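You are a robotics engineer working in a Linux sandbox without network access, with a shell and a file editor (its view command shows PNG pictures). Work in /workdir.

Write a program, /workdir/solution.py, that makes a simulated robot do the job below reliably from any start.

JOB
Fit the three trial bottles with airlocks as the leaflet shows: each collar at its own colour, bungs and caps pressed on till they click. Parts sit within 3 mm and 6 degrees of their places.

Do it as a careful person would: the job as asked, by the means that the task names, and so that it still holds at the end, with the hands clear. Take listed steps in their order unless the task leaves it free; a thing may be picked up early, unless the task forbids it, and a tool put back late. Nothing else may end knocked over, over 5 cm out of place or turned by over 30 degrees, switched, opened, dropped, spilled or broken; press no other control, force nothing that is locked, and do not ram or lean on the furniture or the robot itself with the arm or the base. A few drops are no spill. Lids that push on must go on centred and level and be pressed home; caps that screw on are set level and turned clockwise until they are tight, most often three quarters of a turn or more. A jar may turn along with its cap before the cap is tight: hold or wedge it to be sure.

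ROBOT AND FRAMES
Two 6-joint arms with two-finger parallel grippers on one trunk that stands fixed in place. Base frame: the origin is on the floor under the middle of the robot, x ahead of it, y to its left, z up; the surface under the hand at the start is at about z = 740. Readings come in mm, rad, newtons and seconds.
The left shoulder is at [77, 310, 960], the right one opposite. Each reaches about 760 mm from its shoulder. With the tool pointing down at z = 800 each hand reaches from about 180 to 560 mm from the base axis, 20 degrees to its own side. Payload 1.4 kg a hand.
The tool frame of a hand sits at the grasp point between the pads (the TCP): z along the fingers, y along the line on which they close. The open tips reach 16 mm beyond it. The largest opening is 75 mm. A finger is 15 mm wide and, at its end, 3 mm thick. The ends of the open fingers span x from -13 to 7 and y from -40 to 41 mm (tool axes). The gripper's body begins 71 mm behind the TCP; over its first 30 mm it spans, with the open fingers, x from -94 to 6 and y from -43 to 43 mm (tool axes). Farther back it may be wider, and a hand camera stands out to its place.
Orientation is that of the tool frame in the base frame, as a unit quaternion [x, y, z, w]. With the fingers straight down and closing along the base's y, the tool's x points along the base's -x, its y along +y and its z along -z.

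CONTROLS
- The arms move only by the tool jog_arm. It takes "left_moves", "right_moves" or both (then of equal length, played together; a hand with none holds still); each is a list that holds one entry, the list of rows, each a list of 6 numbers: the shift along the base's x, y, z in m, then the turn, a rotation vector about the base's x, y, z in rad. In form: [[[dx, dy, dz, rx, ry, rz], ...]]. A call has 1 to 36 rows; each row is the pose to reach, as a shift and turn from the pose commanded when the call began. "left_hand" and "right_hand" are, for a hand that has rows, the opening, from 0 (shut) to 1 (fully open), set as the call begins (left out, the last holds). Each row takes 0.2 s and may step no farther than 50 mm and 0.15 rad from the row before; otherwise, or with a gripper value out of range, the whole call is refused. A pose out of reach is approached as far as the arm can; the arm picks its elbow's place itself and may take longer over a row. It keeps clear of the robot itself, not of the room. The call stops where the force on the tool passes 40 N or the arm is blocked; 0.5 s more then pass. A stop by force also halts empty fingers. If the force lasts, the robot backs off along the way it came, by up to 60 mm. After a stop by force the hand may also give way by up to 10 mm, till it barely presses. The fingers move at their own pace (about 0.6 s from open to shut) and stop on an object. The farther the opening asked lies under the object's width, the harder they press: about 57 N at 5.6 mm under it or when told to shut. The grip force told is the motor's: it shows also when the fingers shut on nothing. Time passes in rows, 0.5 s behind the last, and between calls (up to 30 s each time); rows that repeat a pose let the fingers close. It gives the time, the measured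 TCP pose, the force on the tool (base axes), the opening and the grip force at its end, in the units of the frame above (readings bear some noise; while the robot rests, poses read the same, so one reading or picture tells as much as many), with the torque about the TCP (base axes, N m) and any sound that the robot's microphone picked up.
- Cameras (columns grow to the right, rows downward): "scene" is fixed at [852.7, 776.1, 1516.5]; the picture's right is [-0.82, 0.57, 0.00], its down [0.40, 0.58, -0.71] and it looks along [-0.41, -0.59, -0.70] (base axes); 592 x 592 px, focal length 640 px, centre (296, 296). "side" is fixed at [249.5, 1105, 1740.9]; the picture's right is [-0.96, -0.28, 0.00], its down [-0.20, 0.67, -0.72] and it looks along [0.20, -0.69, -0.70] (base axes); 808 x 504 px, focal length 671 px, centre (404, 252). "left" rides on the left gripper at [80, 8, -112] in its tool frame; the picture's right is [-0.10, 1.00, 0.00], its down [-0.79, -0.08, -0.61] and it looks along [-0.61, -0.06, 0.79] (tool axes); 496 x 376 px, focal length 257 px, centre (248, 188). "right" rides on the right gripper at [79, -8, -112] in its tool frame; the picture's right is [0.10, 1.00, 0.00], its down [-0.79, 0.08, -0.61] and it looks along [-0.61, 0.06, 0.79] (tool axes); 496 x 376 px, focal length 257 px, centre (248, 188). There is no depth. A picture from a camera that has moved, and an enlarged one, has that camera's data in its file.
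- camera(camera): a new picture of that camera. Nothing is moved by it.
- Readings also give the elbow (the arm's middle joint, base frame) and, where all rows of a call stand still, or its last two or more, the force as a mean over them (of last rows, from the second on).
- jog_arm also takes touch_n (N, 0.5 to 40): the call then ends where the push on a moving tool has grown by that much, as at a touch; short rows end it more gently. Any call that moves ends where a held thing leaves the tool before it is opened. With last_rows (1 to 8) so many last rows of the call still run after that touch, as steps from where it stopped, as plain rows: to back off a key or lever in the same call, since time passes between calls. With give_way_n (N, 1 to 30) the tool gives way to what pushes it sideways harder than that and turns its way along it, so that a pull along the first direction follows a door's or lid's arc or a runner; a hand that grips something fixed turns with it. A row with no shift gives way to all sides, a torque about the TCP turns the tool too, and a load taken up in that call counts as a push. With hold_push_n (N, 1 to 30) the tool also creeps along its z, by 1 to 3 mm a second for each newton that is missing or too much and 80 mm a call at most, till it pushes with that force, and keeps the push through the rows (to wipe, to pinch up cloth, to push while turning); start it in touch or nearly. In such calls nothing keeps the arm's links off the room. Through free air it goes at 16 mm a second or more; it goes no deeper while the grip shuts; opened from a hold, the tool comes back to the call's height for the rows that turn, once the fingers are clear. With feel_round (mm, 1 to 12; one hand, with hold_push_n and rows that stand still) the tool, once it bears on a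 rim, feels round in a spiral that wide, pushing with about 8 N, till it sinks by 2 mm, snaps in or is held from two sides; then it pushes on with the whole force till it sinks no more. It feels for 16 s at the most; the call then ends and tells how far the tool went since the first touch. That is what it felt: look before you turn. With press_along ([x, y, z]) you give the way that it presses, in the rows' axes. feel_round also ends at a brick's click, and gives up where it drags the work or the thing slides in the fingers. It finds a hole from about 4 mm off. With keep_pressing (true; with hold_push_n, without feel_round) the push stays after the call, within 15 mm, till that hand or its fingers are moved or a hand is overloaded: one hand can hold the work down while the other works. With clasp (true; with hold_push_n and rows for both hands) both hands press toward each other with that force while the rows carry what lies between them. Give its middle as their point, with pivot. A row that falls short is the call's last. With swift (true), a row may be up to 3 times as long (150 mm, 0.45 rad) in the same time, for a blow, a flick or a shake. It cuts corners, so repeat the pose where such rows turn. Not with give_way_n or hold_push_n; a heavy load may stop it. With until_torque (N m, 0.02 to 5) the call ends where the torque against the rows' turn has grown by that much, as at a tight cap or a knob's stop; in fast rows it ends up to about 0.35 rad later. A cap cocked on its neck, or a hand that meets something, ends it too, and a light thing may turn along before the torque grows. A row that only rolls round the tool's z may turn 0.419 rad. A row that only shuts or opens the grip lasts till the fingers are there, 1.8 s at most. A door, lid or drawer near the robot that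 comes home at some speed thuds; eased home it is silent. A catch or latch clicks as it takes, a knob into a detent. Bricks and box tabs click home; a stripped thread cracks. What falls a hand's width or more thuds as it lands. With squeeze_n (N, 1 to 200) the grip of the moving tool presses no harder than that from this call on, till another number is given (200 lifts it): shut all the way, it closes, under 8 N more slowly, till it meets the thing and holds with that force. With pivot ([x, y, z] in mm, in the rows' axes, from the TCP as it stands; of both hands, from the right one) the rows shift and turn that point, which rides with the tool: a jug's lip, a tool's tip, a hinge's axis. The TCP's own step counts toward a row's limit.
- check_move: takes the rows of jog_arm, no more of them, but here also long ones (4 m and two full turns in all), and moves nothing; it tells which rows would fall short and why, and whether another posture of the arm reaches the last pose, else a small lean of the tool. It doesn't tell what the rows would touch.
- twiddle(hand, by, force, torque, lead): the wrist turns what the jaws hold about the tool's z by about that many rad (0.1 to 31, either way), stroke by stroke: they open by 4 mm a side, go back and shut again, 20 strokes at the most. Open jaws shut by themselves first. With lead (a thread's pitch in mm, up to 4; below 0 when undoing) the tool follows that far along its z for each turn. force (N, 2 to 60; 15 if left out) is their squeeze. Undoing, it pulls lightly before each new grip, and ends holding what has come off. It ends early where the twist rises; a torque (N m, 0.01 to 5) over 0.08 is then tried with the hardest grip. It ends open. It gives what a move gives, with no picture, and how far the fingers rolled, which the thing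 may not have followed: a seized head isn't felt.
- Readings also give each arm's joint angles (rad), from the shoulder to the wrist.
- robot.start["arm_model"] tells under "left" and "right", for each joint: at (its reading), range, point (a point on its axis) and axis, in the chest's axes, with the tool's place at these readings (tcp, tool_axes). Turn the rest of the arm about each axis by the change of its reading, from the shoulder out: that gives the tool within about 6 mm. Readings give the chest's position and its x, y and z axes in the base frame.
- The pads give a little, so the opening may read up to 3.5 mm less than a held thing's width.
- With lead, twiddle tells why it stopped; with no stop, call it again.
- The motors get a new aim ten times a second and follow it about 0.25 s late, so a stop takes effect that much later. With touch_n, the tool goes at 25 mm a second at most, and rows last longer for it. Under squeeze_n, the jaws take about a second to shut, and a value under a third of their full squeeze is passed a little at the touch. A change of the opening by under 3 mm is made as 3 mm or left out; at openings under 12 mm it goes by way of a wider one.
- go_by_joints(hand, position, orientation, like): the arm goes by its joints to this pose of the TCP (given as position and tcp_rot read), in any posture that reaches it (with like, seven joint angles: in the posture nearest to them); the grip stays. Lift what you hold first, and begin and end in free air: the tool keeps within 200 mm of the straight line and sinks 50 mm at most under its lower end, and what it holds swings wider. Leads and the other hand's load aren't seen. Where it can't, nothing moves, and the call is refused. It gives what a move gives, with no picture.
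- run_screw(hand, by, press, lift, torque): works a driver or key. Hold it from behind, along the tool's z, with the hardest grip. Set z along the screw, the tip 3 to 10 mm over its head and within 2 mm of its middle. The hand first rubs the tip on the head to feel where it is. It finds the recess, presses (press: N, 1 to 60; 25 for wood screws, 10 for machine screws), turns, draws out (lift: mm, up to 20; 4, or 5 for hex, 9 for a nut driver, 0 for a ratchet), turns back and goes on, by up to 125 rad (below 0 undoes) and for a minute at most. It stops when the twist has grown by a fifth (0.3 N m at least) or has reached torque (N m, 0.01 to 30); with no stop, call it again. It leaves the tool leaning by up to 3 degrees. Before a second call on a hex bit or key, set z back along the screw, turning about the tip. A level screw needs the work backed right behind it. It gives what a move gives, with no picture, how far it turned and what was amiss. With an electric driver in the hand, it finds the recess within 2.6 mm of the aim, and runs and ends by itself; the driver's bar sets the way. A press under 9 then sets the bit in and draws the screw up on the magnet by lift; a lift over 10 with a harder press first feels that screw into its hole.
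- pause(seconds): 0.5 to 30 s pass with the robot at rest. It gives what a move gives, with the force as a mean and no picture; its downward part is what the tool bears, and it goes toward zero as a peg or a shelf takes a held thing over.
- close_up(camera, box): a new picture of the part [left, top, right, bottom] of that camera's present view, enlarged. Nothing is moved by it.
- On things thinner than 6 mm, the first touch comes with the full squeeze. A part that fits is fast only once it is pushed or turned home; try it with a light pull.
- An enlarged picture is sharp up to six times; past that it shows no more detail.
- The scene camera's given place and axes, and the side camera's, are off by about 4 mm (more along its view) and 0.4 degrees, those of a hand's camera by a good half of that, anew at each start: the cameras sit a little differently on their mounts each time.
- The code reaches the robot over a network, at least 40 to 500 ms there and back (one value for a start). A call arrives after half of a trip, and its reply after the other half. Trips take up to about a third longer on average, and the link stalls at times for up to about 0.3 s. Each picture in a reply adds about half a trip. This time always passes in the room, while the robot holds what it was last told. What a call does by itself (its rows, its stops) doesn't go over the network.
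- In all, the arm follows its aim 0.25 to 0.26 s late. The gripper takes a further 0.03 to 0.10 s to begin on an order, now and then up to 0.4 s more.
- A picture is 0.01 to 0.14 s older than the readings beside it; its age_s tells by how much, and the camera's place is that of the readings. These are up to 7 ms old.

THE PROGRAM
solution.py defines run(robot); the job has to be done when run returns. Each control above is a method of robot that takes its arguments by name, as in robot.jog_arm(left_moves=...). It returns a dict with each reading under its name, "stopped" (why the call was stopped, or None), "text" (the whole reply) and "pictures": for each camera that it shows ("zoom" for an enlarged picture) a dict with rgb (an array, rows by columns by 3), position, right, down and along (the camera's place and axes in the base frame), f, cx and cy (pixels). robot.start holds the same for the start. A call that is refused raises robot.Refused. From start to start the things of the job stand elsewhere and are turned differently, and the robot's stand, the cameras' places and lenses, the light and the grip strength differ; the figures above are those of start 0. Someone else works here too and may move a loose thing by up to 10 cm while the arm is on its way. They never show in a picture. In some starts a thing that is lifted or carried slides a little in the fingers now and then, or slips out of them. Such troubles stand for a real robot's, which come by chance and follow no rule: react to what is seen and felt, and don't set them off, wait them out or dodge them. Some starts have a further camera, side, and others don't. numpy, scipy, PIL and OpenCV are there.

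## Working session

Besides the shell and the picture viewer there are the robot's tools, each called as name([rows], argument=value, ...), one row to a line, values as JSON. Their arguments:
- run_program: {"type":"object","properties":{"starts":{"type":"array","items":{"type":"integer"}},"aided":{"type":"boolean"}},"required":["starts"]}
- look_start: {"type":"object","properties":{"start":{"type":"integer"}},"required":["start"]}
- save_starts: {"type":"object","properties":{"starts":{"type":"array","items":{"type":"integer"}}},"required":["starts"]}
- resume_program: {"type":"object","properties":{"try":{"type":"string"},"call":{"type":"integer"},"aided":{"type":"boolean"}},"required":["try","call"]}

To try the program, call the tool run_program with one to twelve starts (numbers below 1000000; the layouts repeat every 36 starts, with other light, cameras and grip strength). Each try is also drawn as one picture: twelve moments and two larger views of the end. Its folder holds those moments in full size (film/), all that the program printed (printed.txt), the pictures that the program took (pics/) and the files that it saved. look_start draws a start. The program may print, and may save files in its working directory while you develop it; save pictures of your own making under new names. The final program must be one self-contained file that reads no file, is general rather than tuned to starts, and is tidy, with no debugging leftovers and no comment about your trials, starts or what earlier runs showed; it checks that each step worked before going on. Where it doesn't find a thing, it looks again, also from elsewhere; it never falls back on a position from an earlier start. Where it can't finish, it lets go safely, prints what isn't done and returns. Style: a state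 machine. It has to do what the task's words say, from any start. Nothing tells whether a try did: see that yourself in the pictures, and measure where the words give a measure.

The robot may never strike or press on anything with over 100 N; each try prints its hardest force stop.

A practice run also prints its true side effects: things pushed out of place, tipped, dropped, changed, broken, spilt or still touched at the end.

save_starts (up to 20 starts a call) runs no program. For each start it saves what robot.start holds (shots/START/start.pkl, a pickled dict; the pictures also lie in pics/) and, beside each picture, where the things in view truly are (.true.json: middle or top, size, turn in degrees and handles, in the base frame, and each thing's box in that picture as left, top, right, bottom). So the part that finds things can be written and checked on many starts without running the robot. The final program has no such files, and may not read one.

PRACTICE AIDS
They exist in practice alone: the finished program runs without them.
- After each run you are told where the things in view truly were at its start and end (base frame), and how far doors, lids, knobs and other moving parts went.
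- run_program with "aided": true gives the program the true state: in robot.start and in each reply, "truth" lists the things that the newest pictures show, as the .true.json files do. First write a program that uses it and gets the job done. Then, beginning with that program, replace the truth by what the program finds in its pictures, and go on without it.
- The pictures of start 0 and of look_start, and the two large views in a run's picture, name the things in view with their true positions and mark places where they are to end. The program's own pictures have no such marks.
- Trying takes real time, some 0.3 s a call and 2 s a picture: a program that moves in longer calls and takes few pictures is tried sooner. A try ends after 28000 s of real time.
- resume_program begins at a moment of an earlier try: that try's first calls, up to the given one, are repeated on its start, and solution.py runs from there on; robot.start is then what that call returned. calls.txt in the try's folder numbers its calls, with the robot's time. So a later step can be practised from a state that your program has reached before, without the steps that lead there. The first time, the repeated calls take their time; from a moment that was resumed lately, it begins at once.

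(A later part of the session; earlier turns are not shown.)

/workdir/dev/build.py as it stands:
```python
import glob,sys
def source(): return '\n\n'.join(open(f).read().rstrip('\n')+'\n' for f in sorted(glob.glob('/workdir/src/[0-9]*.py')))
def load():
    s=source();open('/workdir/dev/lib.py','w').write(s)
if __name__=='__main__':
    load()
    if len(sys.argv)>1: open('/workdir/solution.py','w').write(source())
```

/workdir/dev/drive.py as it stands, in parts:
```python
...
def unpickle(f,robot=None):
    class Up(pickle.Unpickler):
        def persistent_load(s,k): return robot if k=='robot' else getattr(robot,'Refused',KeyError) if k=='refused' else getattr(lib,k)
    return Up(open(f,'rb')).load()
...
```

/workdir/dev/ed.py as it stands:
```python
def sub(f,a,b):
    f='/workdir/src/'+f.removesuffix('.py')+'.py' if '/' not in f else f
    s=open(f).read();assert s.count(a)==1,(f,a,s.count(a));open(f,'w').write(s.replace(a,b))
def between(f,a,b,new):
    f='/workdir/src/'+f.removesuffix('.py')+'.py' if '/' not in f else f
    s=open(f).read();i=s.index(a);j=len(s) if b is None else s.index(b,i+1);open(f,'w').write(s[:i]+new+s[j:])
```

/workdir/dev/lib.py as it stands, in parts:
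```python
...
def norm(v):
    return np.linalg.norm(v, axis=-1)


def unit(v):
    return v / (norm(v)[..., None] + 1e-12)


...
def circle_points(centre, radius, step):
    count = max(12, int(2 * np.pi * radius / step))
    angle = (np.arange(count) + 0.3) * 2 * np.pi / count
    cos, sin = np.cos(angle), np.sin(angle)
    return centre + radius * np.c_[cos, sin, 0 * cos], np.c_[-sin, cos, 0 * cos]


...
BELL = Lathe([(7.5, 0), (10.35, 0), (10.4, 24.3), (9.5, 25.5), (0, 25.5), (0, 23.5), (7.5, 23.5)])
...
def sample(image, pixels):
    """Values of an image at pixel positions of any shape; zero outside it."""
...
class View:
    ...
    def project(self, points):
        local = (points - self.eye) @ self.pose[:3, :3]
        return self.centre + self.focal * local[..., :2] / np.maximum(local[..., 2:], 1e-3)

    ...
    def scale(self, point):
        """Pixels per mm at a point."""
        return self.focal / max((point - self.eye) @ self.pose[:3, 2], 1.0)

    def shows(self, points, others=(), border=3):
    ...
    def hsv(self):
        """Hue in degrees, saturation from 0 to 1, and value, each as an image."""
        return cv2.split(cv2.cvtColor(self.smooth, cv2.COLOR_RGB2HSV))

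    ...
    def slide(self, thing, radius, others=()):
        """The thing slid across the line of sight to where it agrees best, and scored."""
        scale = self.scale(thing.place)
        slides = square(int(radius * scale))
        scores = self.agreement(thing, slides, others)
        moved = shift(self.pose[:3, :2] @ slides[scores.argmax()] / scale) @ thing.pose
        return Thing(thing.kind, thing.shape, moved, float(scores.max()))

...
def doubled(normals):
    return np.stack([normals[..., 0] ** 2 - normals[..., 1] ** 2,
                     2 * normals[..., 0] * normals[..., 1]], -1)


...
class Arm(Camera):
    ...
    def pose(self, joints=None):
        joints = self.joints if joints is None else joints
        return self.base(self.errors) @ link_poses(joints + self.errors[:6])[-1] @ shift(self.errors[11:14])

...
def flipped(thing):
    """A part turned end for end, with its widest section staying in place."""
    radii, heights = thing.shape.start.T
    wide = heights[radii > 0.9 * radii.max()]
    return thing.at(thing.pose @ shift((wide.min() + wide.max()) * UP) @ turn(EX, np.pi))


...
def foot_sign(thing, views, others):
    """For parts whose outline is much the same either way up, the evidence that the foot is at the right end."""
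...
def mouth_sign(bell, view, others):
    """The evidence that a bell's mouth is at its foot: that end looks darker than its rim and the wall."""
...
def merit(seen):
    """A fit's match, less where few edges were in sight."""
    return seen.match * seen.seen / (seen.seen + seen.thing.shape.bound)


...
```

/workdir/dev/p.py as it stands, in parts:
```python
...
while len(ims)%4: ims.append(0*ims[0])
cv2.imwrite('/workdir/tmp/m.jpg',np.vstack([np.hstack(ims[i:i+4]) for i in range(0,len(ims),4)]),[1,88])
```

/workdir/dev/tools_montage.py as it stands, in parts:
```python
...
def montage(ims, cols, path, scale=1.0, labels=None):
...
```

```bash
cd /workdir/dev; cat > e.py <<'X'
from ed import *
between('50_finding','def mouth_sign','def look_closely','''def mouth_sign(bell, view, others):
    """The evidence that a bell's mouth is at its foot: that end shows a ring with a darker inside."""
    seen = max((view.slide(end, 1 + 2 * view.doubt, others) for end in (bell, flipped(bell))),
               key=lambda end: end.score)
    end = np.sign((view.eye - seen.place) @ bell.axis)
    middle = seen.place + end * BELL.height / 2 * bell.axis
    outward, along = (vectors @ bell.pose[:3, :3].T for vectors in circle_points(np.zeros(3), 1, 0.2))
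    shown, facing = view.shows(middle + 8 * outward, others), unit(view.eye - middle) @ bell.axis
    if end * facing < 0.2 or seen.score < 0.4 or shown.sum() < 8:
        return 0.0
    inside, ring, rim = (view.project(middle + radius * outward[shown]) for radius in (5.5, 7.5, 9))
    normals = unit(view.project(middle + 7.5 * outward[shown] + 0.1 * along[shown]) - ring)[:, ::-1] * [-1, 1]
    darker = np.log((sample(view.hsv[2], rim) + 8) / (sample(view.hsv[2], inside) + 8)) / 0.25
    hollow = darker.clip(-1, 1) + (sample(view.directions, ring) * doubled(normals)).sum(1)
    return 0.45 * facing * (0.75 - max(np.average(hollow, weights=norm(rim - inside) ** 2), 0))


''')
X
python3 e.py; python3 build.py; grep -n "def circle_points" -A8 lib.py; cat > t_x.py <<'X'
from drive import *
import glob,collections
from tools_montage import montage
ims=[];S=collections.defaultdict(list)
for kind,runs in (('bell',('040','041','042','044','045','046')),('body',('045','046')),('bung',('045','046'))):
  for f in sorted(f for r in runs for f in glob.glob('/workdir/runs/%s*/ov/*_%s.pkl'%(r,kind))):
    th,F,V,O=unpickle(f);t=F[0].thing;c=int(f.split('/')[-1][:4]);st=f.split('_')[-2]
    if kind!='bell': O=list(O)+[x.thing for x in F[1:]]
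    s=foot_sign(t,V,O)
    if '046_start45' in f and (kind=='bell' and c>862 or kind=='bung' and c>395 or kind=='body' and c>720):
        if c<930 and kind!='body': print(kind,c,'%.2f'%s,end='; ')
        continue
    if merit(F[0])<.2: continue
    S[kind,st].append(s)
    if s<-.04:
      for v in V:
        u=v.project(t.place);r=1.5*t.shape.bound*v.scale(t.place);im=cv2.resize(cv2.getRectSubPix(v.rgb,(int(2*r),int(2*r)),(float(u[0]),float(u[1]))),(160,160),interpolation=cv2.INTER_CUBIC)
        cv2.putText(im,f.split('/')[3][9:]+' '+f.split('/')[-1][:7]+' %.2f'%foot_sign(t,[v],O),(2,14),0,.45,(255,0,0));ims.append(im)
print(len(ims))
montage(ims[:24]+[np.zeros((160,160,3),'uint8')],8,'/workdir/tmp/m.jpg',1)
for k,v in S.items(): v=np.array(v);print(k,len(v),'zero',(v==0).sum(),np.percentile(v,[0,2,10,50]).round(2).tolist())
X
timeout 570 python3 t_x.py
```

```text
99:def circle_points(centre, radius, step):
100-    count = max(12, int(2 * np.pi * radius / step))
101-    angle = (np.arange(count) + 0.3) * 2 * np.pi / count
102-    cos, sin = np.cos(angle), np.sin(angle)
103-    return centre + radius * np.c_[cos, sin, 0 * cos], np.c_[-sin, cos, 0 * cos]
104-
105-
106-def rectangle_points(centre, half_x, half_y, step):
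107-    corners = centre + np.array([(-1, -1, 0), (1, -1, 0), (1, 1, 0), (-1, 1, 0)]) * [half_x, half_y, 0]
bell 865 -0.25; bell 882 0.00; bell 895 -0.39; bell 899 -0.38; bell 902 0.00; bell 908 -0.54; bell 911 0.00; bell 918 0.65; bell 923 0.38; bell 927 0.44; bung 400 -0.10; bung 412 0.39; bung 471 0.80; bung 521 0.44; bung 532 -0.51; bung 545 -0.32; bung 553 -0.27; bung 556 -0.25; bung 559 -0.29; bung 562 -0.15; bung 570 -0.74; bung 582 -0.69; bung 593 -0.72; 30
('bell', 'approach') 128 zero 7 [-0.29, -0.1, 0.0, 0.32]
('bell', 'align') 190 zero 44 [-0.12, -0.05, 0.0, 0.12]
('bell', 'insert') 97 zero 24 [-0.06, -0.0, 0.0, 0.11]
('bell', 'check') 77 zero 2 [0.0, 0.04, 0.19, 0.37]
('body', 'approach') 43 zero 8 [-0.0, -0.0, 0.0, 0.17]
('body', 'align') 85 zero 28 [0.0, 0.0, 0.0, 0.3]
('body', 'insert') 72 zero 69 [-0.0, 0.0, 0.0, 0.0]
('body', 'check') 34 zero 34 [0.0, 0.0, 0.0, 0.0]
('bung', 'approach') 40 zero 0 [0.26, 0.38, 0.58, 0.82]
('bung', 'align') 86 zero 0 [0.13, 0.23, 0.37, 0.57]
('bung', 'insert') 39 zero 0 [0.05, 0.07, 0.22, 0.42]
('bung', 'press') 35 zero 0 [0.39, 0.43, 0.55, 0.76]
```

```bash
cd /workdir; wc -l src/*; ls dev; ls -d runs/* 2>/dev/null | tail -5; ls; cat src/75_looking.py
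```

```text
    25 src/00_head.py
   333 src/10_geometry.py
   136 src/20_shapes.py
   305 src/30_vision.py
   309 src/40_robot.py
   361 src/50_finding.py
    88 src/55_bench.py
   100 src/60_planning.py
   269 src/65_grasping.py
   181 src/70_rig.py
   135 src/75_looking.py
   367 src/80_job.py
  2609 total
__pycache__
beam.py
build.py
cal1.py
cal2.py
collect.py
data.py
drive.py
e.py
ed.py
exp1.py
fit0.py
hand1.py
hand2.py
kin0.py
leaf.py
lib.py
lib_old.py
m.py
m1.py
o.sh
own1.py
own2.py
own3.py
p.py
play.py
play2.py
play3.py
plot.py
probe1.py
probe2.py
probe3.py
prof.py
prof2.py
s.py
st.py
t_b.py
t_bad.py
t_body.py
t_c.py
t_close.py
t_d.py
t_far.py
t_far2.py
t_far3.py
t_flip.py
t_flip2.py
t_flip3.py
t_furn.py
t_hyp.py
t_inf.py
t_mouth.py
t_osc.py
t_parts.py
t_press.py
t_press2.py
t_regard.py
t_rel.py
t_route.py
t_stand.py
t_stand2.py
t_stiff.py
t_vp.py
t_x.py
t_y.py
tools_montage.py
tools_truth.py
top.py
trace1.py
trace2.py
use.sh
util.py
v1.py
z.py
runs/046_start141
runs/046_start39
runs/046_start44
runs/046_start45
runs/046_start57
dev
pics
runs
shots
solution.py
src
start0
tmp
# ---------------------------------------------------------------------------------------------
# Close looks at the work in hand
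# ---------------------------------------------------------------------------------------------

OFFSETS = 0.9 * np.arange(-15, 16)


def pinched(part):
    """A part in the tool's frame, centred and set straight as flat fingers do it."""
    across = part.axis[1]
    lean = np.cross(part.axis, np.sign(across) * EY if abs(across) > 0.8 else unit(part.axis * [1, 0, 1]))
    return part.at(nudge(part.pose, np.r_[-part.place[1] * EY, lean]))


def as_seen(arm):
    """The held part where it is now, flattened as much as the fingers' opening shows."""
    load = arm.load()
    if load.kind == "bung" and abs(arm.held.axis[1]) < 0.5:
        full = 2 * (BUNG.radius if arm.held_width > 2 * PLUG_RADIUS + 1 else PLUG_RADIUS)
        load.shape = Squashed(BUNG, arm.held.pose[1, :3], np.clip((arm.width + 0.7) / full, 0.5, 1))
    return load


def in_fingers(arm, shifts, turn_about_y):
    """A prior on a held part: it may slide between the fingers and turn about their line."""
    return leeway((shifts, 0.4, shifts), np.array([0.7 * DEG, turn_about_y, 0.7 * DEG]), arm.pose())


def regard(arm, view, others=(), margin=0.0):
    """Find how the held part sits in the fingers; True if it has slid, which has to fit better by a margin."""
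    load, tool = as_seen(arm), arm.pose()
    pivot, towards = tool @ shift(10 * UP), unit(view.eye - load.place)
    guesses = [load.at(shift(nearer * towards) @ pivot @ turn(EY, angle) @ inverse(pivot) @ load.pose)
               for angle in np.array([0, -7, 7, -15, 15, -26, 26]) * DEG for nearer in (0, -4, 4)]
    guesses += [guess.at(shift(-sunk * UP) @ guess.pose) for guess in guesses[:15:3]
                for sunk in np.arange(9, 0.6 * load.shape.bound + 4, 9)]
    coarse = view.around(load.place, 1.5 * load.shape.bound + 20, 45 / load.shape.bound)
    guesses = sorted((coarse.slide(guess, 9, others) for guess in guesses), key=lambda guess: -guess.score)[:3]
    guesses = [load] + [load.at(tool @ pinched(guess.at(inverse(tool) @ guess.pose)).pose) for guess in guesses]
    fits = [fit(guess, in_fingers(arm, 3, 6 * DEG), [view], (2, 1.5, 1, 1, 0.7, 0.5), others) for guess in guesses]
    seen = max(fits, key=lambda seen: merit(seen) - 0.006 * min(norm(seen.thing.place - load.place), 9))
    kept = fit(load, in_fingers(arm, 0.7, 1.5 * DEG), [view], (1, 0.7, 0.5), others)
    slid = merit(seen) > merit(kept) + margin
    if slid:
        arm.held = arm.held.at(inverse(tool) @ seen.thing.pose)
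    return slid


def sight_loose(rig, arm, thing, lenience):
    """A loose part as it truly lies. A small difference is put down to the arm's error."""
    others = solid(other for other in rig.bench.things() if other is not thing)
    seen = look_closely(thing, rig.views(arm, thing.corners, 22), others, thing.place[2] + arm.trim[2])
    found = grounded(seen.thing, others)
    sunk = arm.trim[2] + found.place[2] - seen.thing.place[2]
    if merit(seen) * lenience < PARTS[thing.kind].there or abs(sunk) > 15 * lenience:
        raise Lost(thing, "is not where it was")
    moved = (found.place - thing.place) * [1, 1, 0]
    if norm(moved) < 10:
        found = found.at(shift(-moved) @ found.pose)
    arm.trim = arm.trim + found.place - seen.thing.place
    return Thing(found.kind, found.shape, found.pose)


def footing(bench, job):
    """A job's base in one with all that stays put round it, and the things that may hide them."""
    base = bench.base(*job)
    firm = [thing for (kind, colour), thing in bench.fitted.items()
            if colour == job[1] and kind not in (job[0], "bell")] or [base]
    others = [thing for thing in (bench.stand, *bench.fitted.values())
              if thing not in firm and thing is not bench.fitted.get(job)]
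    return as_one(firm, base), others


def as_one(things, lead):
    """Things joined into one, with the kind and pose of the leading one."""
    return Thing(lead.kind, Stack([thing.at(inverse(lead.pose) @ thing.pose) for thing in things]), lead.pose)


def shifted(way, *things):
    return [thing.at(shift(way) @ thing.pose) for thing in things]


def fit_on_base(starts, prior, views):
    """The best Fits of a part and its base together, from starts of (part, base, *others)."""
    return max((fit_together([part, base], [prior, leeway(2.5, 0.7 * DEG)], views, (2, 1.5, 1, 0.7, 0.5), others)
                for part, base, *others in starts), key=lambda fits: fits[0].match + fits[1].match)


def views_of_seat(rig, arm, job, part):
    """Views of a part, its seat and the bottle's shoulder."""
    return rig.views(arm, np.vstack([part.corners, part.at(rig.bench.seat(*job)).corners,
                                     circle_points(rig.bench.seat("bottle", job[1])[:3, 3] + 10 * UP, 26, 9)[0]]), 9)


def sight_base(rig, arm, job):
    """Fit the held part and its base together, and trim the arm by it; returns the seat's pose."""
    base, others = footing(rig.bench, job)
    views = views_of_seat(rig, arm, job, arm.load())
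    arm.held = pinched(arm.held)
    loads, starts = [as_seen(arm)], []
    if regard(arm, views[0], others + [base], 0.07):
        loads.append(as_seen(arm))
    for load in loads:
        faint, sight = load.shape is BODY, unit(load.place - views[0].eye)
        spread = (3 if arm.trim.any() else 5) + 2 * faint
        ways = best_offsets(load, base, grid(OFFSETS, OFFSETS, OFFSETS[5:-5]), spread, views, others, 1 + 2 * faint)
        for way in ways + [np.zeros(3)] * bool(norm(ways).min() > 1):
            nearer = 0.5 * (way @ sight) * sight
            starts.append(shifted(-nearer, load) + shifted(way - nearer, base, *others))
    load, base = fit_on_base(starts, in_fingers(arm, 1.5, 3 * DEG), views)
    arm.held = arm.held.at(inverse(arm.pose()) @ load.thing.pose)
    if foot_sign(load.thing, views, others + [base.thing] * (job[0] == "body")) < -0.15:
        arm.held = flipped(arm.held)
        raise Hitch(f"the {job[0]} is upside down")
    if base.match < 0.2 and base.seen > 500:
        raise Hitch(f"the {base.thing.kind} for the {job[0]} is not where it was")
    seat = rig.bench.seat_on(base.thing.pose, job)
    error = rig.bench.seat(*job)[:3, 3] - seat[:3, 3]
    arm.trim = arm.trim + error
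    return shift(error) @ seat


def sight_seated(rig, arm, job):
    """Fit a part that has been let go together with its base; returns its Fit and the seat's pose."""
    (base, others), part = footing(rig.bench, job), rig.bench.fitted[job]
    views = views_of_seat(rig, arm, job, part)
    views[0].doubt, ways = 4.0, grid(OFFSETS[9:-9], OFFSETS[9:-9], np.arange(-2, PARTS[job[0]].depth + 3))
    way, starts = best_offsets(base, part, ways, 7, views, others)[0], []
    coarse = views[0].around(part.place - 20 * UP, 90, 1.6)
    for guess in [part] + shifted(way, part) * bool(norm(way) > 1):
        starts.append(shifted(coarse.slide(as_one([guess, base], guess), 9, others).place - guess.place,
                              guess, base, *others))
    views[0].doubt = 0.05
    part, base = fit_on_base(starts, leeway(3, 4 * DEG), views)
    return part, rig.bench.seat_on(base.thing.pose, job)
```

```bash
cd /workdir; cat src/80_job.py
```

```text
# ---------------------------------------------------------------------------------------------
# The job, as a state machine
# ---------------------------------------------------------------------------------------------

MOST_STEPS, MOST_HITCHES, MOST_RESTS, FAIR_COST = 1200, 9, 4, 25
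PRESS_FORCES = (8, 14, 20, 26, 32, 39, 46, 54)


class Job:
    """Each state is a method that does one step, checks it, and returns the next state.

    A step that fails raises a Hitch, which leads to `recover`. Hitches and rests are counted
    from the last part that was fitted.
    """

    def __init__(self, robot):
        self.bench = Bench()
        self.rig = Rig(robot, self.bench)
        self.troubles = (Hitch, robot.Refused, ValueError, cv2.error)
        self.router = self.route = self.arm = self.job = self.rest = self.seat = self.lost = None
        self.calibrated, self.mending, self.failed = False, False, []
        self.hitches = self.rests = self.tries = self.above = 0

    def run(self):
        state = self.calibrate
        for _ in range(MOST_STEPS):
            state = self.step(state)
            if state is None:
                return
        self.finish()

    def step(self, state):
        try:
            return state()
        except self.troubles as trouble:
            print(f"Trying again: {trouble}.")
            if isinstance(trouble, Lost):
                self.lost = trouble.part
            elif self.route is not None and not self.mending:
                self.failed.append(self.route)
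            self.hitches, self.mending = self.hitches + 1, True
            return self.recover if self.hitches < MOST_HITCHES + 3 else self.finish

    def calibrate(self):
        rig = self.rig
        for arm in rig.arms:
            rig.park(arm)
        rig.pin_stand()
        rig.calibrate_scene()
        for arm in rig.arms:
            rig.calibrate(arm)
            rig.park(arm)
        offset = shift(np.mean([arm.errors[6:9] for arm in rig.arms], axis=0))
        self.bench.trunk = [thing.at(offset @ thing.pose) for thing in TRUNK]
        self.calibrated = True
        return self.survey

    def survey(self):
        """Look over the whole table; after the first time, from other places."""
        rig, bench = self.rig, self.bench
        anew = bench.furniture is not UNSURVEYED
        for arm in rig.arms:
            rig.park(arm)
        views = rig.overview() + rig.sweep(rig.arms[0], anew) + rig.sweep(rig.arms[1], anew)
        if anew:
            bench.follow_stand(views)
        else:
            bench.furniture = find_furniture(views, bench.stand)
        racked = [Thing("body", BODY, shift(place)) for place in apply(bench.furniture[2].pose, RACK_SEATS)]
        hints, bench.loose = bench.loose + racked, []
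        bench.take_in(find_parts([kind for kind, _ in bench.unfitted()], views, bench.things(), bench.bounds(), hints))
        return self.choose

    def choose(self):
        """Decide which part is moved next, by which arm, and where to."""
        for arm in self.rig.arms:
            arm.trim = np.zeros(3)
        self.route, self.mending = None, False
        kinds = dict.fromkeys(kind for kind, _ in self.bench.due())
        if not kinds:
            return self.finish
        things = [thing for thing in self.bench.loose if thing.kind in kinds]
        if not things:
            raise Hitch(f"no {' or '.join(kinds)} was found")
        for thorough in (False, True):
            routers = {kind: Router(self.rig.arms, self.bench, kind, self.failed, thorough) for kind in kinds}
            route = min((routers[thing.kind].route(thing) for thing in things), key=lambda route: route.cost)
            if route.cost < FAIR_COST:
                break
        if not np.isfinite(route.cost):
            raise Hitch(f"no {' or '.join(kinds)} is in reach")
        self.route, self.router = route, routers[route.thing.kind]
        return self.approach

    def approach(self):
        """Bring the hand before the part, and look again till the grip is settled."""
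        rig, loose = self.rig, self.bench.loose
        for look in range(5):
            route = self.route
            arm = self.arm = route.arm
            arm.grip(route.width + 2 * FINGER_ROOM)
            rig.bring(arm, route.tool @ shift(-route.back * UP))
            thing = loose[loose.index(route.thing)] = sight_loose(rig, arm, route.thing, 1 + 0.08 * self.hitches)
            better = self.router.route(thing, keep=arm)
            if not np.isfinite(better.cost):
                raise Hitch(f"the {thing.kind} can't be gripped")
            self.route, ready = better, arm.solve(better.tool @ shift(-better.back * UP))[0]
            same = better.arm is arm and abs(better.width - route.width) < 2
            if same and travel(arm.joints, ready) < 25 + 15 * look:
                return self.pick
        raise Lost(thing, "would not stay in place")

    def pick(self):
        arm, route, thing = self.arm, self.route, self.route.thing
        before = route.tool @ shift((34 - route.back) * UP)
        if not (arm.settle(before, 1.5) and arm.glide(route.tool, 7, touching=True)):
            raise Hitch(f"the hand was stopped before the {thing.kind}")
        if arm.short_of(route.tool) @ route.tool[:3, 2] > 4:
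            raise Hitch(f"the fingers did not get round the {thing.kind}")
        arm.ease()
        arm.grip(0, PARTS[thing.kind].squeeze)
        if not 0.6 * route.width < arm.width < route.width + 3:
            arm.grip(route.width + 2 * FINGER_ROOM)
            self.failed.append(route)
            raise Lost(thing, "is not in the grip")
        arm.held, arm.held_width = pinched(thing.at(inverse(arm.pose()) @ thing.pose)), arm.width
        self.bench.loose.remove(thing)
        self.job, self.rest, self.tries, arm.snaps = route.job, route.rest, 0, 0
        if not arm.glide(shift(LIFT * UP) @ arm.pose()):
            raise Hitch(f"the {thing.kind} could not be lifted")
        return self.carry

    def carry(self):
        """See how the part sits in the fingers, and take it to above its seat or rest."""
        arm, rig = self.arm, self.rig
        arm.trim = np.zeros(3)
        view = rig.shoot(arm, arm.load().corners, 10) or rig.shoot(arm)
        view.doubt = 0.05
        regard(arm, view)
        part = PARTS[arm.held.kind]
        if self.job is None:
            found, height = reach_rest(arm, self.bench, self.rest), LIFT - 14
        else:
            found, height = reach_seat(arm, self.bench, self.job, held_grip(arm), 3.5), part.depth - part.drop + HOVER
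        if not np.isfinite(found.costs[0]):
            raise Hitch(f"the {arm.held.kind} sits badly in the grip")
        rig.bring(arm, shift((height + 14) * UP) @ found.tools[0])
        arm.descend(shift(height * UP) @ found.tools[0])
        if self.job is None:
            self.rest = found.tools[0] @ arm.held.pose
            return self.put_down
        return self.watch if part.fine else self.align

    def watch(self):
        """Bring the free hand's camera to bear on the gap between the part and its base."""
        load = self.arm.load()
        foot = apply(load.pose, -load.shape.height / 2 * UP)
        self.rig.watch(self.arm, np.vstack([circle_points(foot - down * UP, 19, 12)[0] for down in (0, 16, 45)]))
        return self.align

    def gauge(self):
        """Look how far the held part's foot is beside and above its seat, and how much it leans."""
        self.seat = sight_base(self.rig, self.arm, self.job)
        part, foot = inverse(self.seat) @ self.arm.load().pose, -self.arm.held.shape.height / 2 * UP
        off = apply(part, foot) - foot
        return norm(off[:2]), off[2], angle_between(part[:3, 2], UP)

    def goal(self, height):
        """The tool's pose that holds the part straight over its seat, as last seen."""
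        seat, load = self.seat @ shift(height * UP), self.arm.load()
        seated = nudge(load.pose, np.r_[seat[:3, 3] - load.place, np.cross(load.axis, seat[:3, 2])])
        return seated @ inverse(self.arm.held.pose)

    def align(self):
        """Bring the part to just over its seat, by sight."""
        arm, part = self.arm, PARTS[self.arm.held.kind]
        for look in range(9):
            beside, self.above, lean = self.gauge()
            goal = self.goal(part.depth + 7)
            if lean > (12 if arm.solve(shift(18 * UP) @ goal)[1] > 0.03 else 3.5) * DEG:
                self.try_again("keeps turning in the fingers")
                return self.carry
            lenience = 1 + 0.12 * look
            if beside < part.aim * lenience and lean < 2.2 * DEG * lenience and 1 < self.above - part.depth < 18:
                return self.insert
            gain = 0.75 if look and beside < 3 else 1
            arm.descend(nudge(arm.pose(), gain * twist_between(arm.pose(), goal)))
        raise Hitch(f"the {self.arm.held.kind} could not be aimed at its seat")

    def insert(self):
        """Lower the part into its seat, stage by stage; if it is held up, lift it and aim again."""
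        arm, part = self.arm, PARTS[self.arm.held.kind]
        for _ in range(4):
            lowest = 1.5 * part.clicks
            if part.drop:  # the finger tips stay above the base, or they would catch in it as they open
                lowest = max(part.drop, part.depth + TIP_ROOM - tips_over_foot(part, held_grip(arm))[0])
            end = max(lowest, min(self.above, part.depth + 2) - 11)
            way = self.above - end
            arm.creep(-way * self.seat[:3, 2])
            beside, self.above, lean = self.gauge()
            if beside > 3.5 or lean > 9 * DEG:
                break
            if self.above < max(part.drop + part.near, lowest + 2.5):
                return self.release
            if self.above - end > 4.5:
                break
        self.try_again("would not go in")
        arm.descend(shift(-5 * UP) @ arm.pose())
        return self.align if self.rig.watcher else self.watch

    def try_again(self, trouble):
        """Lift the held part clear of its seat for another try, if there is one left."""
        self.arm.creep(max(PARTS[self.arm.held.kind].depth + 14 - self.above, 5) * UP, 7)
        self.tries += 1
        if self.tries > 3:
            raise Hitch(f"the {self.arm.held.kind} {trouble}")

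    def let_go(self):
        """Open the fingers a little, and back off from the part."""
        arm, grip = self.arm, held_grip(self.arm)
        arm.ease()
        arm.grip(max(grip.widths[0], self.route.width) + 2 * RELEASE_ROOM)
        arm.glide(arm.pose() @ shift(-grip.backs[0] * UP))

    def release(self):
        self.bench.mark_fitted(*self.job)
        self.tries = 0
        self.let_go()
        return self.press if PARTS[self.job[0]].clicks and not self.arm.snaps else self.check

    def seated(self, beside, above, lean):
        """The let-go part as the hand sees it, and its offset from its seat, if that is within these bounds.

        If the other hand's camera agrees that it is not, the part counts as loose again.
        """
        bench, job = self.bench, self.job
        for look in range(2):
            if look:
                self.rig.watch(self.arm, bench.fitted[job].corners)
            seen, seat = sight_seated(self.rig, self.arm, job)
            off, there = inverse(seat) @ seen.thing.pose, merit(seen) > PARTS[job[0]].there
            if there and norm(off[:2, 3]) < beside and abs(off[2, 3]) < above and off[2, 2] > np.cos(lean):
                return seen.thing, off[:3, 3]
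        part, body = bench.fitted.pop(job).at(bench.seat(*job) @ off), ("body", job[1])
        if PARTS[job[0]].base == "body" and merit(sight_seated(self.rig, self.arm, body)[0]) < PARTS["body"].there:
            bench.fitted.pop(body)
            bench.fitted.pop(("bell", job[1]), None)
        if not there:
            raise Lost(part, "is not in its seat")
        bench.loose.append(part)
        raise Hitch(f"the {part.kind} sits askew")

    def press(self):
        """Press a bung or cap home with the finger tips, straight down, till it clicks."""
        bench, part, options = self.bench, self.bench.fitted[self.job], []
        presses = presses_for(part.shape)
        for arm in self.rig.arms:
            found = reach(arm, part.pose, presses, [thing for thing in bench.obstacles() if thing is not part], 0, 20,
                          near=arm.joints if arm is self.arm else None)
            costs = found.costs + presses.costs + (3 - 6 * self.tries) * (arm is not self.arm)
            options.append((costs.min(), arm, inverse(part.pose) @ found.tools[costs.argmin()]))
        cost, arm, touch = min(options, key=lambda option: option[0])
        self.tries += 1
        if not np.isfinite(cost):
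            raise Hitch(f"the {part.kind} can't be pressed")
        self.arm = arm
        self.rig.bring(arm, shift(32 * UP) @ part.pose @ touch)
        arm.grip(PRESS_OPENING)
        seen, _ = self.seated(3.5, 7, 8 * DEG)
        tool = shift(seen.place - part.place) @ part.pose @ touch
        arm.settle(shift(8 * UP) @ tool, 1.5)
        arm.glide(shift(-UP) @ tool, 4, touching=True)
        arm.push_down(fingertip(tool), PRESS_FORCES)
        arm.glide(shift(32 * UP) @ tool, 8)
        if not arm.snaps:
            raise Hitch(f"the {part.kind} did not click")
        return self.check

    def check(self):
        """Go on if the part has clicked home, or else is seen to sit as it should."""
        if not PARTS[self.job[0]].clicks:
            _, off = self.seated(3, 3, 6 * DEG)
            if self.job[0].endswith("collar"):
                self.bench.fitted[self.job].pose = self.bench.seat(*self.job) @ shift(off * [1, 1, 0])
        self.job, self.failed, self.hitches, self.rests = None, [], 0, 0
        return self.choose

    def put_down(self):
        arm, tool = self.arm, self.rest @ inverse(self.arm.held.pose)
        arm.glide(shift(8 * UP) @ tool, 8)
        arm.glide(shift(-2 * UP) @ tool, 3, touching=True)
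        self.bench.loose.append(grounded(arm.held.at(self.rest), self.bench.furniture))
        self.let_go()
        self.rests += 1
        if self.rests > MOST_RESTS:
            self.rests = 0
            raise Hitch("regripping gets no further")
        return self.recover if self.mending else self.choose

    def recover(self):
        """Get clear after a hitch, and look for what may have moved."""
        if self.arm is not None and self.arm.held is not None:
            return self.set_aside
        if self.lost is not None and self.lost not in self.bench.loose:
            self.lost = self.lost.at(shift(-max(hovering(self.lost, self.bench.things()), 0) * UP) @ self.lost.pose)
            self.bench.loose.append(self.lost)
            self.arm.grip(self.route.width + 2 * FINGER_ROOM)
        for arm in self.rig.arms:
            self.rig.withdraw(arm)
            arm.trim = np.zeros(3)
        if self.job in self.bench.fitted and PARTS[self.job[0]].clicks and self.tries < 3:
            return self.press
        if self.job in self.bench.fitted:
            self.bench.unsure.append(self.job)
        self.job = None
        if self.hitches >= MOST_HITCHES:
            return self.finish
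        if not self.calibrated:
            return self.calibrate
        if self.lost is not None:
            return self.search
        return self.survey if self.hitches > 1 or self.route is None else self.choose

    def set_aside(self):
        """Choose a place to put the held part down at."""
        arm, bench, part = self.arm, self.bench, PARTS[self.arm.held.kind]
        self.rig.withdraw(arm)
        sites = list(rest_sites(bench, arm.held, part.rests + part.tilts * (self.hitches > 1)))
        sites += [(self.route.thing.pose, 5.0)] * int(self.route.thing.place[2] < TABLE_TOP + 70)
        costs = [reach_rest(arm, bench, site).costs[0] + cost for site, cost in sites]
        self.job, self.rest = None, sites[np.argmin(costs)][0]
        return self.carry

    def search(self):
        """Look for the lost part round where it was last."""
        rig, bench, thing, self.lost = self.rig, self.bench, self.lost, None
        x, y, _ = thing.place
        area = grid((x - 125, x + 125), (y - 125, y + 125), [TABLE_TOP + 25])
        rig.face(self.arm, area, (300, 360, 420, 500), anew=self.hitches > 1)
        bench.loose = [other for other in bench.loose if other is not thing]
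        views = [rig.shoot(self.arm, (area + corner) / 2, 25) for corner in area] + [rig.shoot(self.arm)]
        rig.park(self.arm)
        views = [view for view in views + [rig.shoot(rig.scene, area, 20)] if view is not None]
        found = find_parts([thing.kind], views, bench.things(), (area[0, :2] - 25, area[-1, :2] + 25), [thing])
        bench.take_in(found)
        sure = found and found[0].score > PARTS[thing.kind].sure
        return self.choose if sure and self.hitches % 3 else self.survey

    def finish(self):
        """Put down what is still held, clear the hands, and tell what is not done."""
        for arm in self.rig.arms:
            try:
                if arm.held is not None:
                    self.rig.lower(arm)
                    self.let_go()
                self.rig.withdraw(arm)
                self.rig.park(arm)
            except self.troubles as trouble:
                print(f"The {arm.name} arm could not be parked: {trouble}.")
        for kind, colour in self.bench.unfitted():
            print(f"Not done: the {kind} at the {colour} label.")
        for kind, colour in self.bench.unsure:
            print(f"Not known to be home: the {kind} at the {colour} label.")


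def run(robot):
    Job(robot).run()
```

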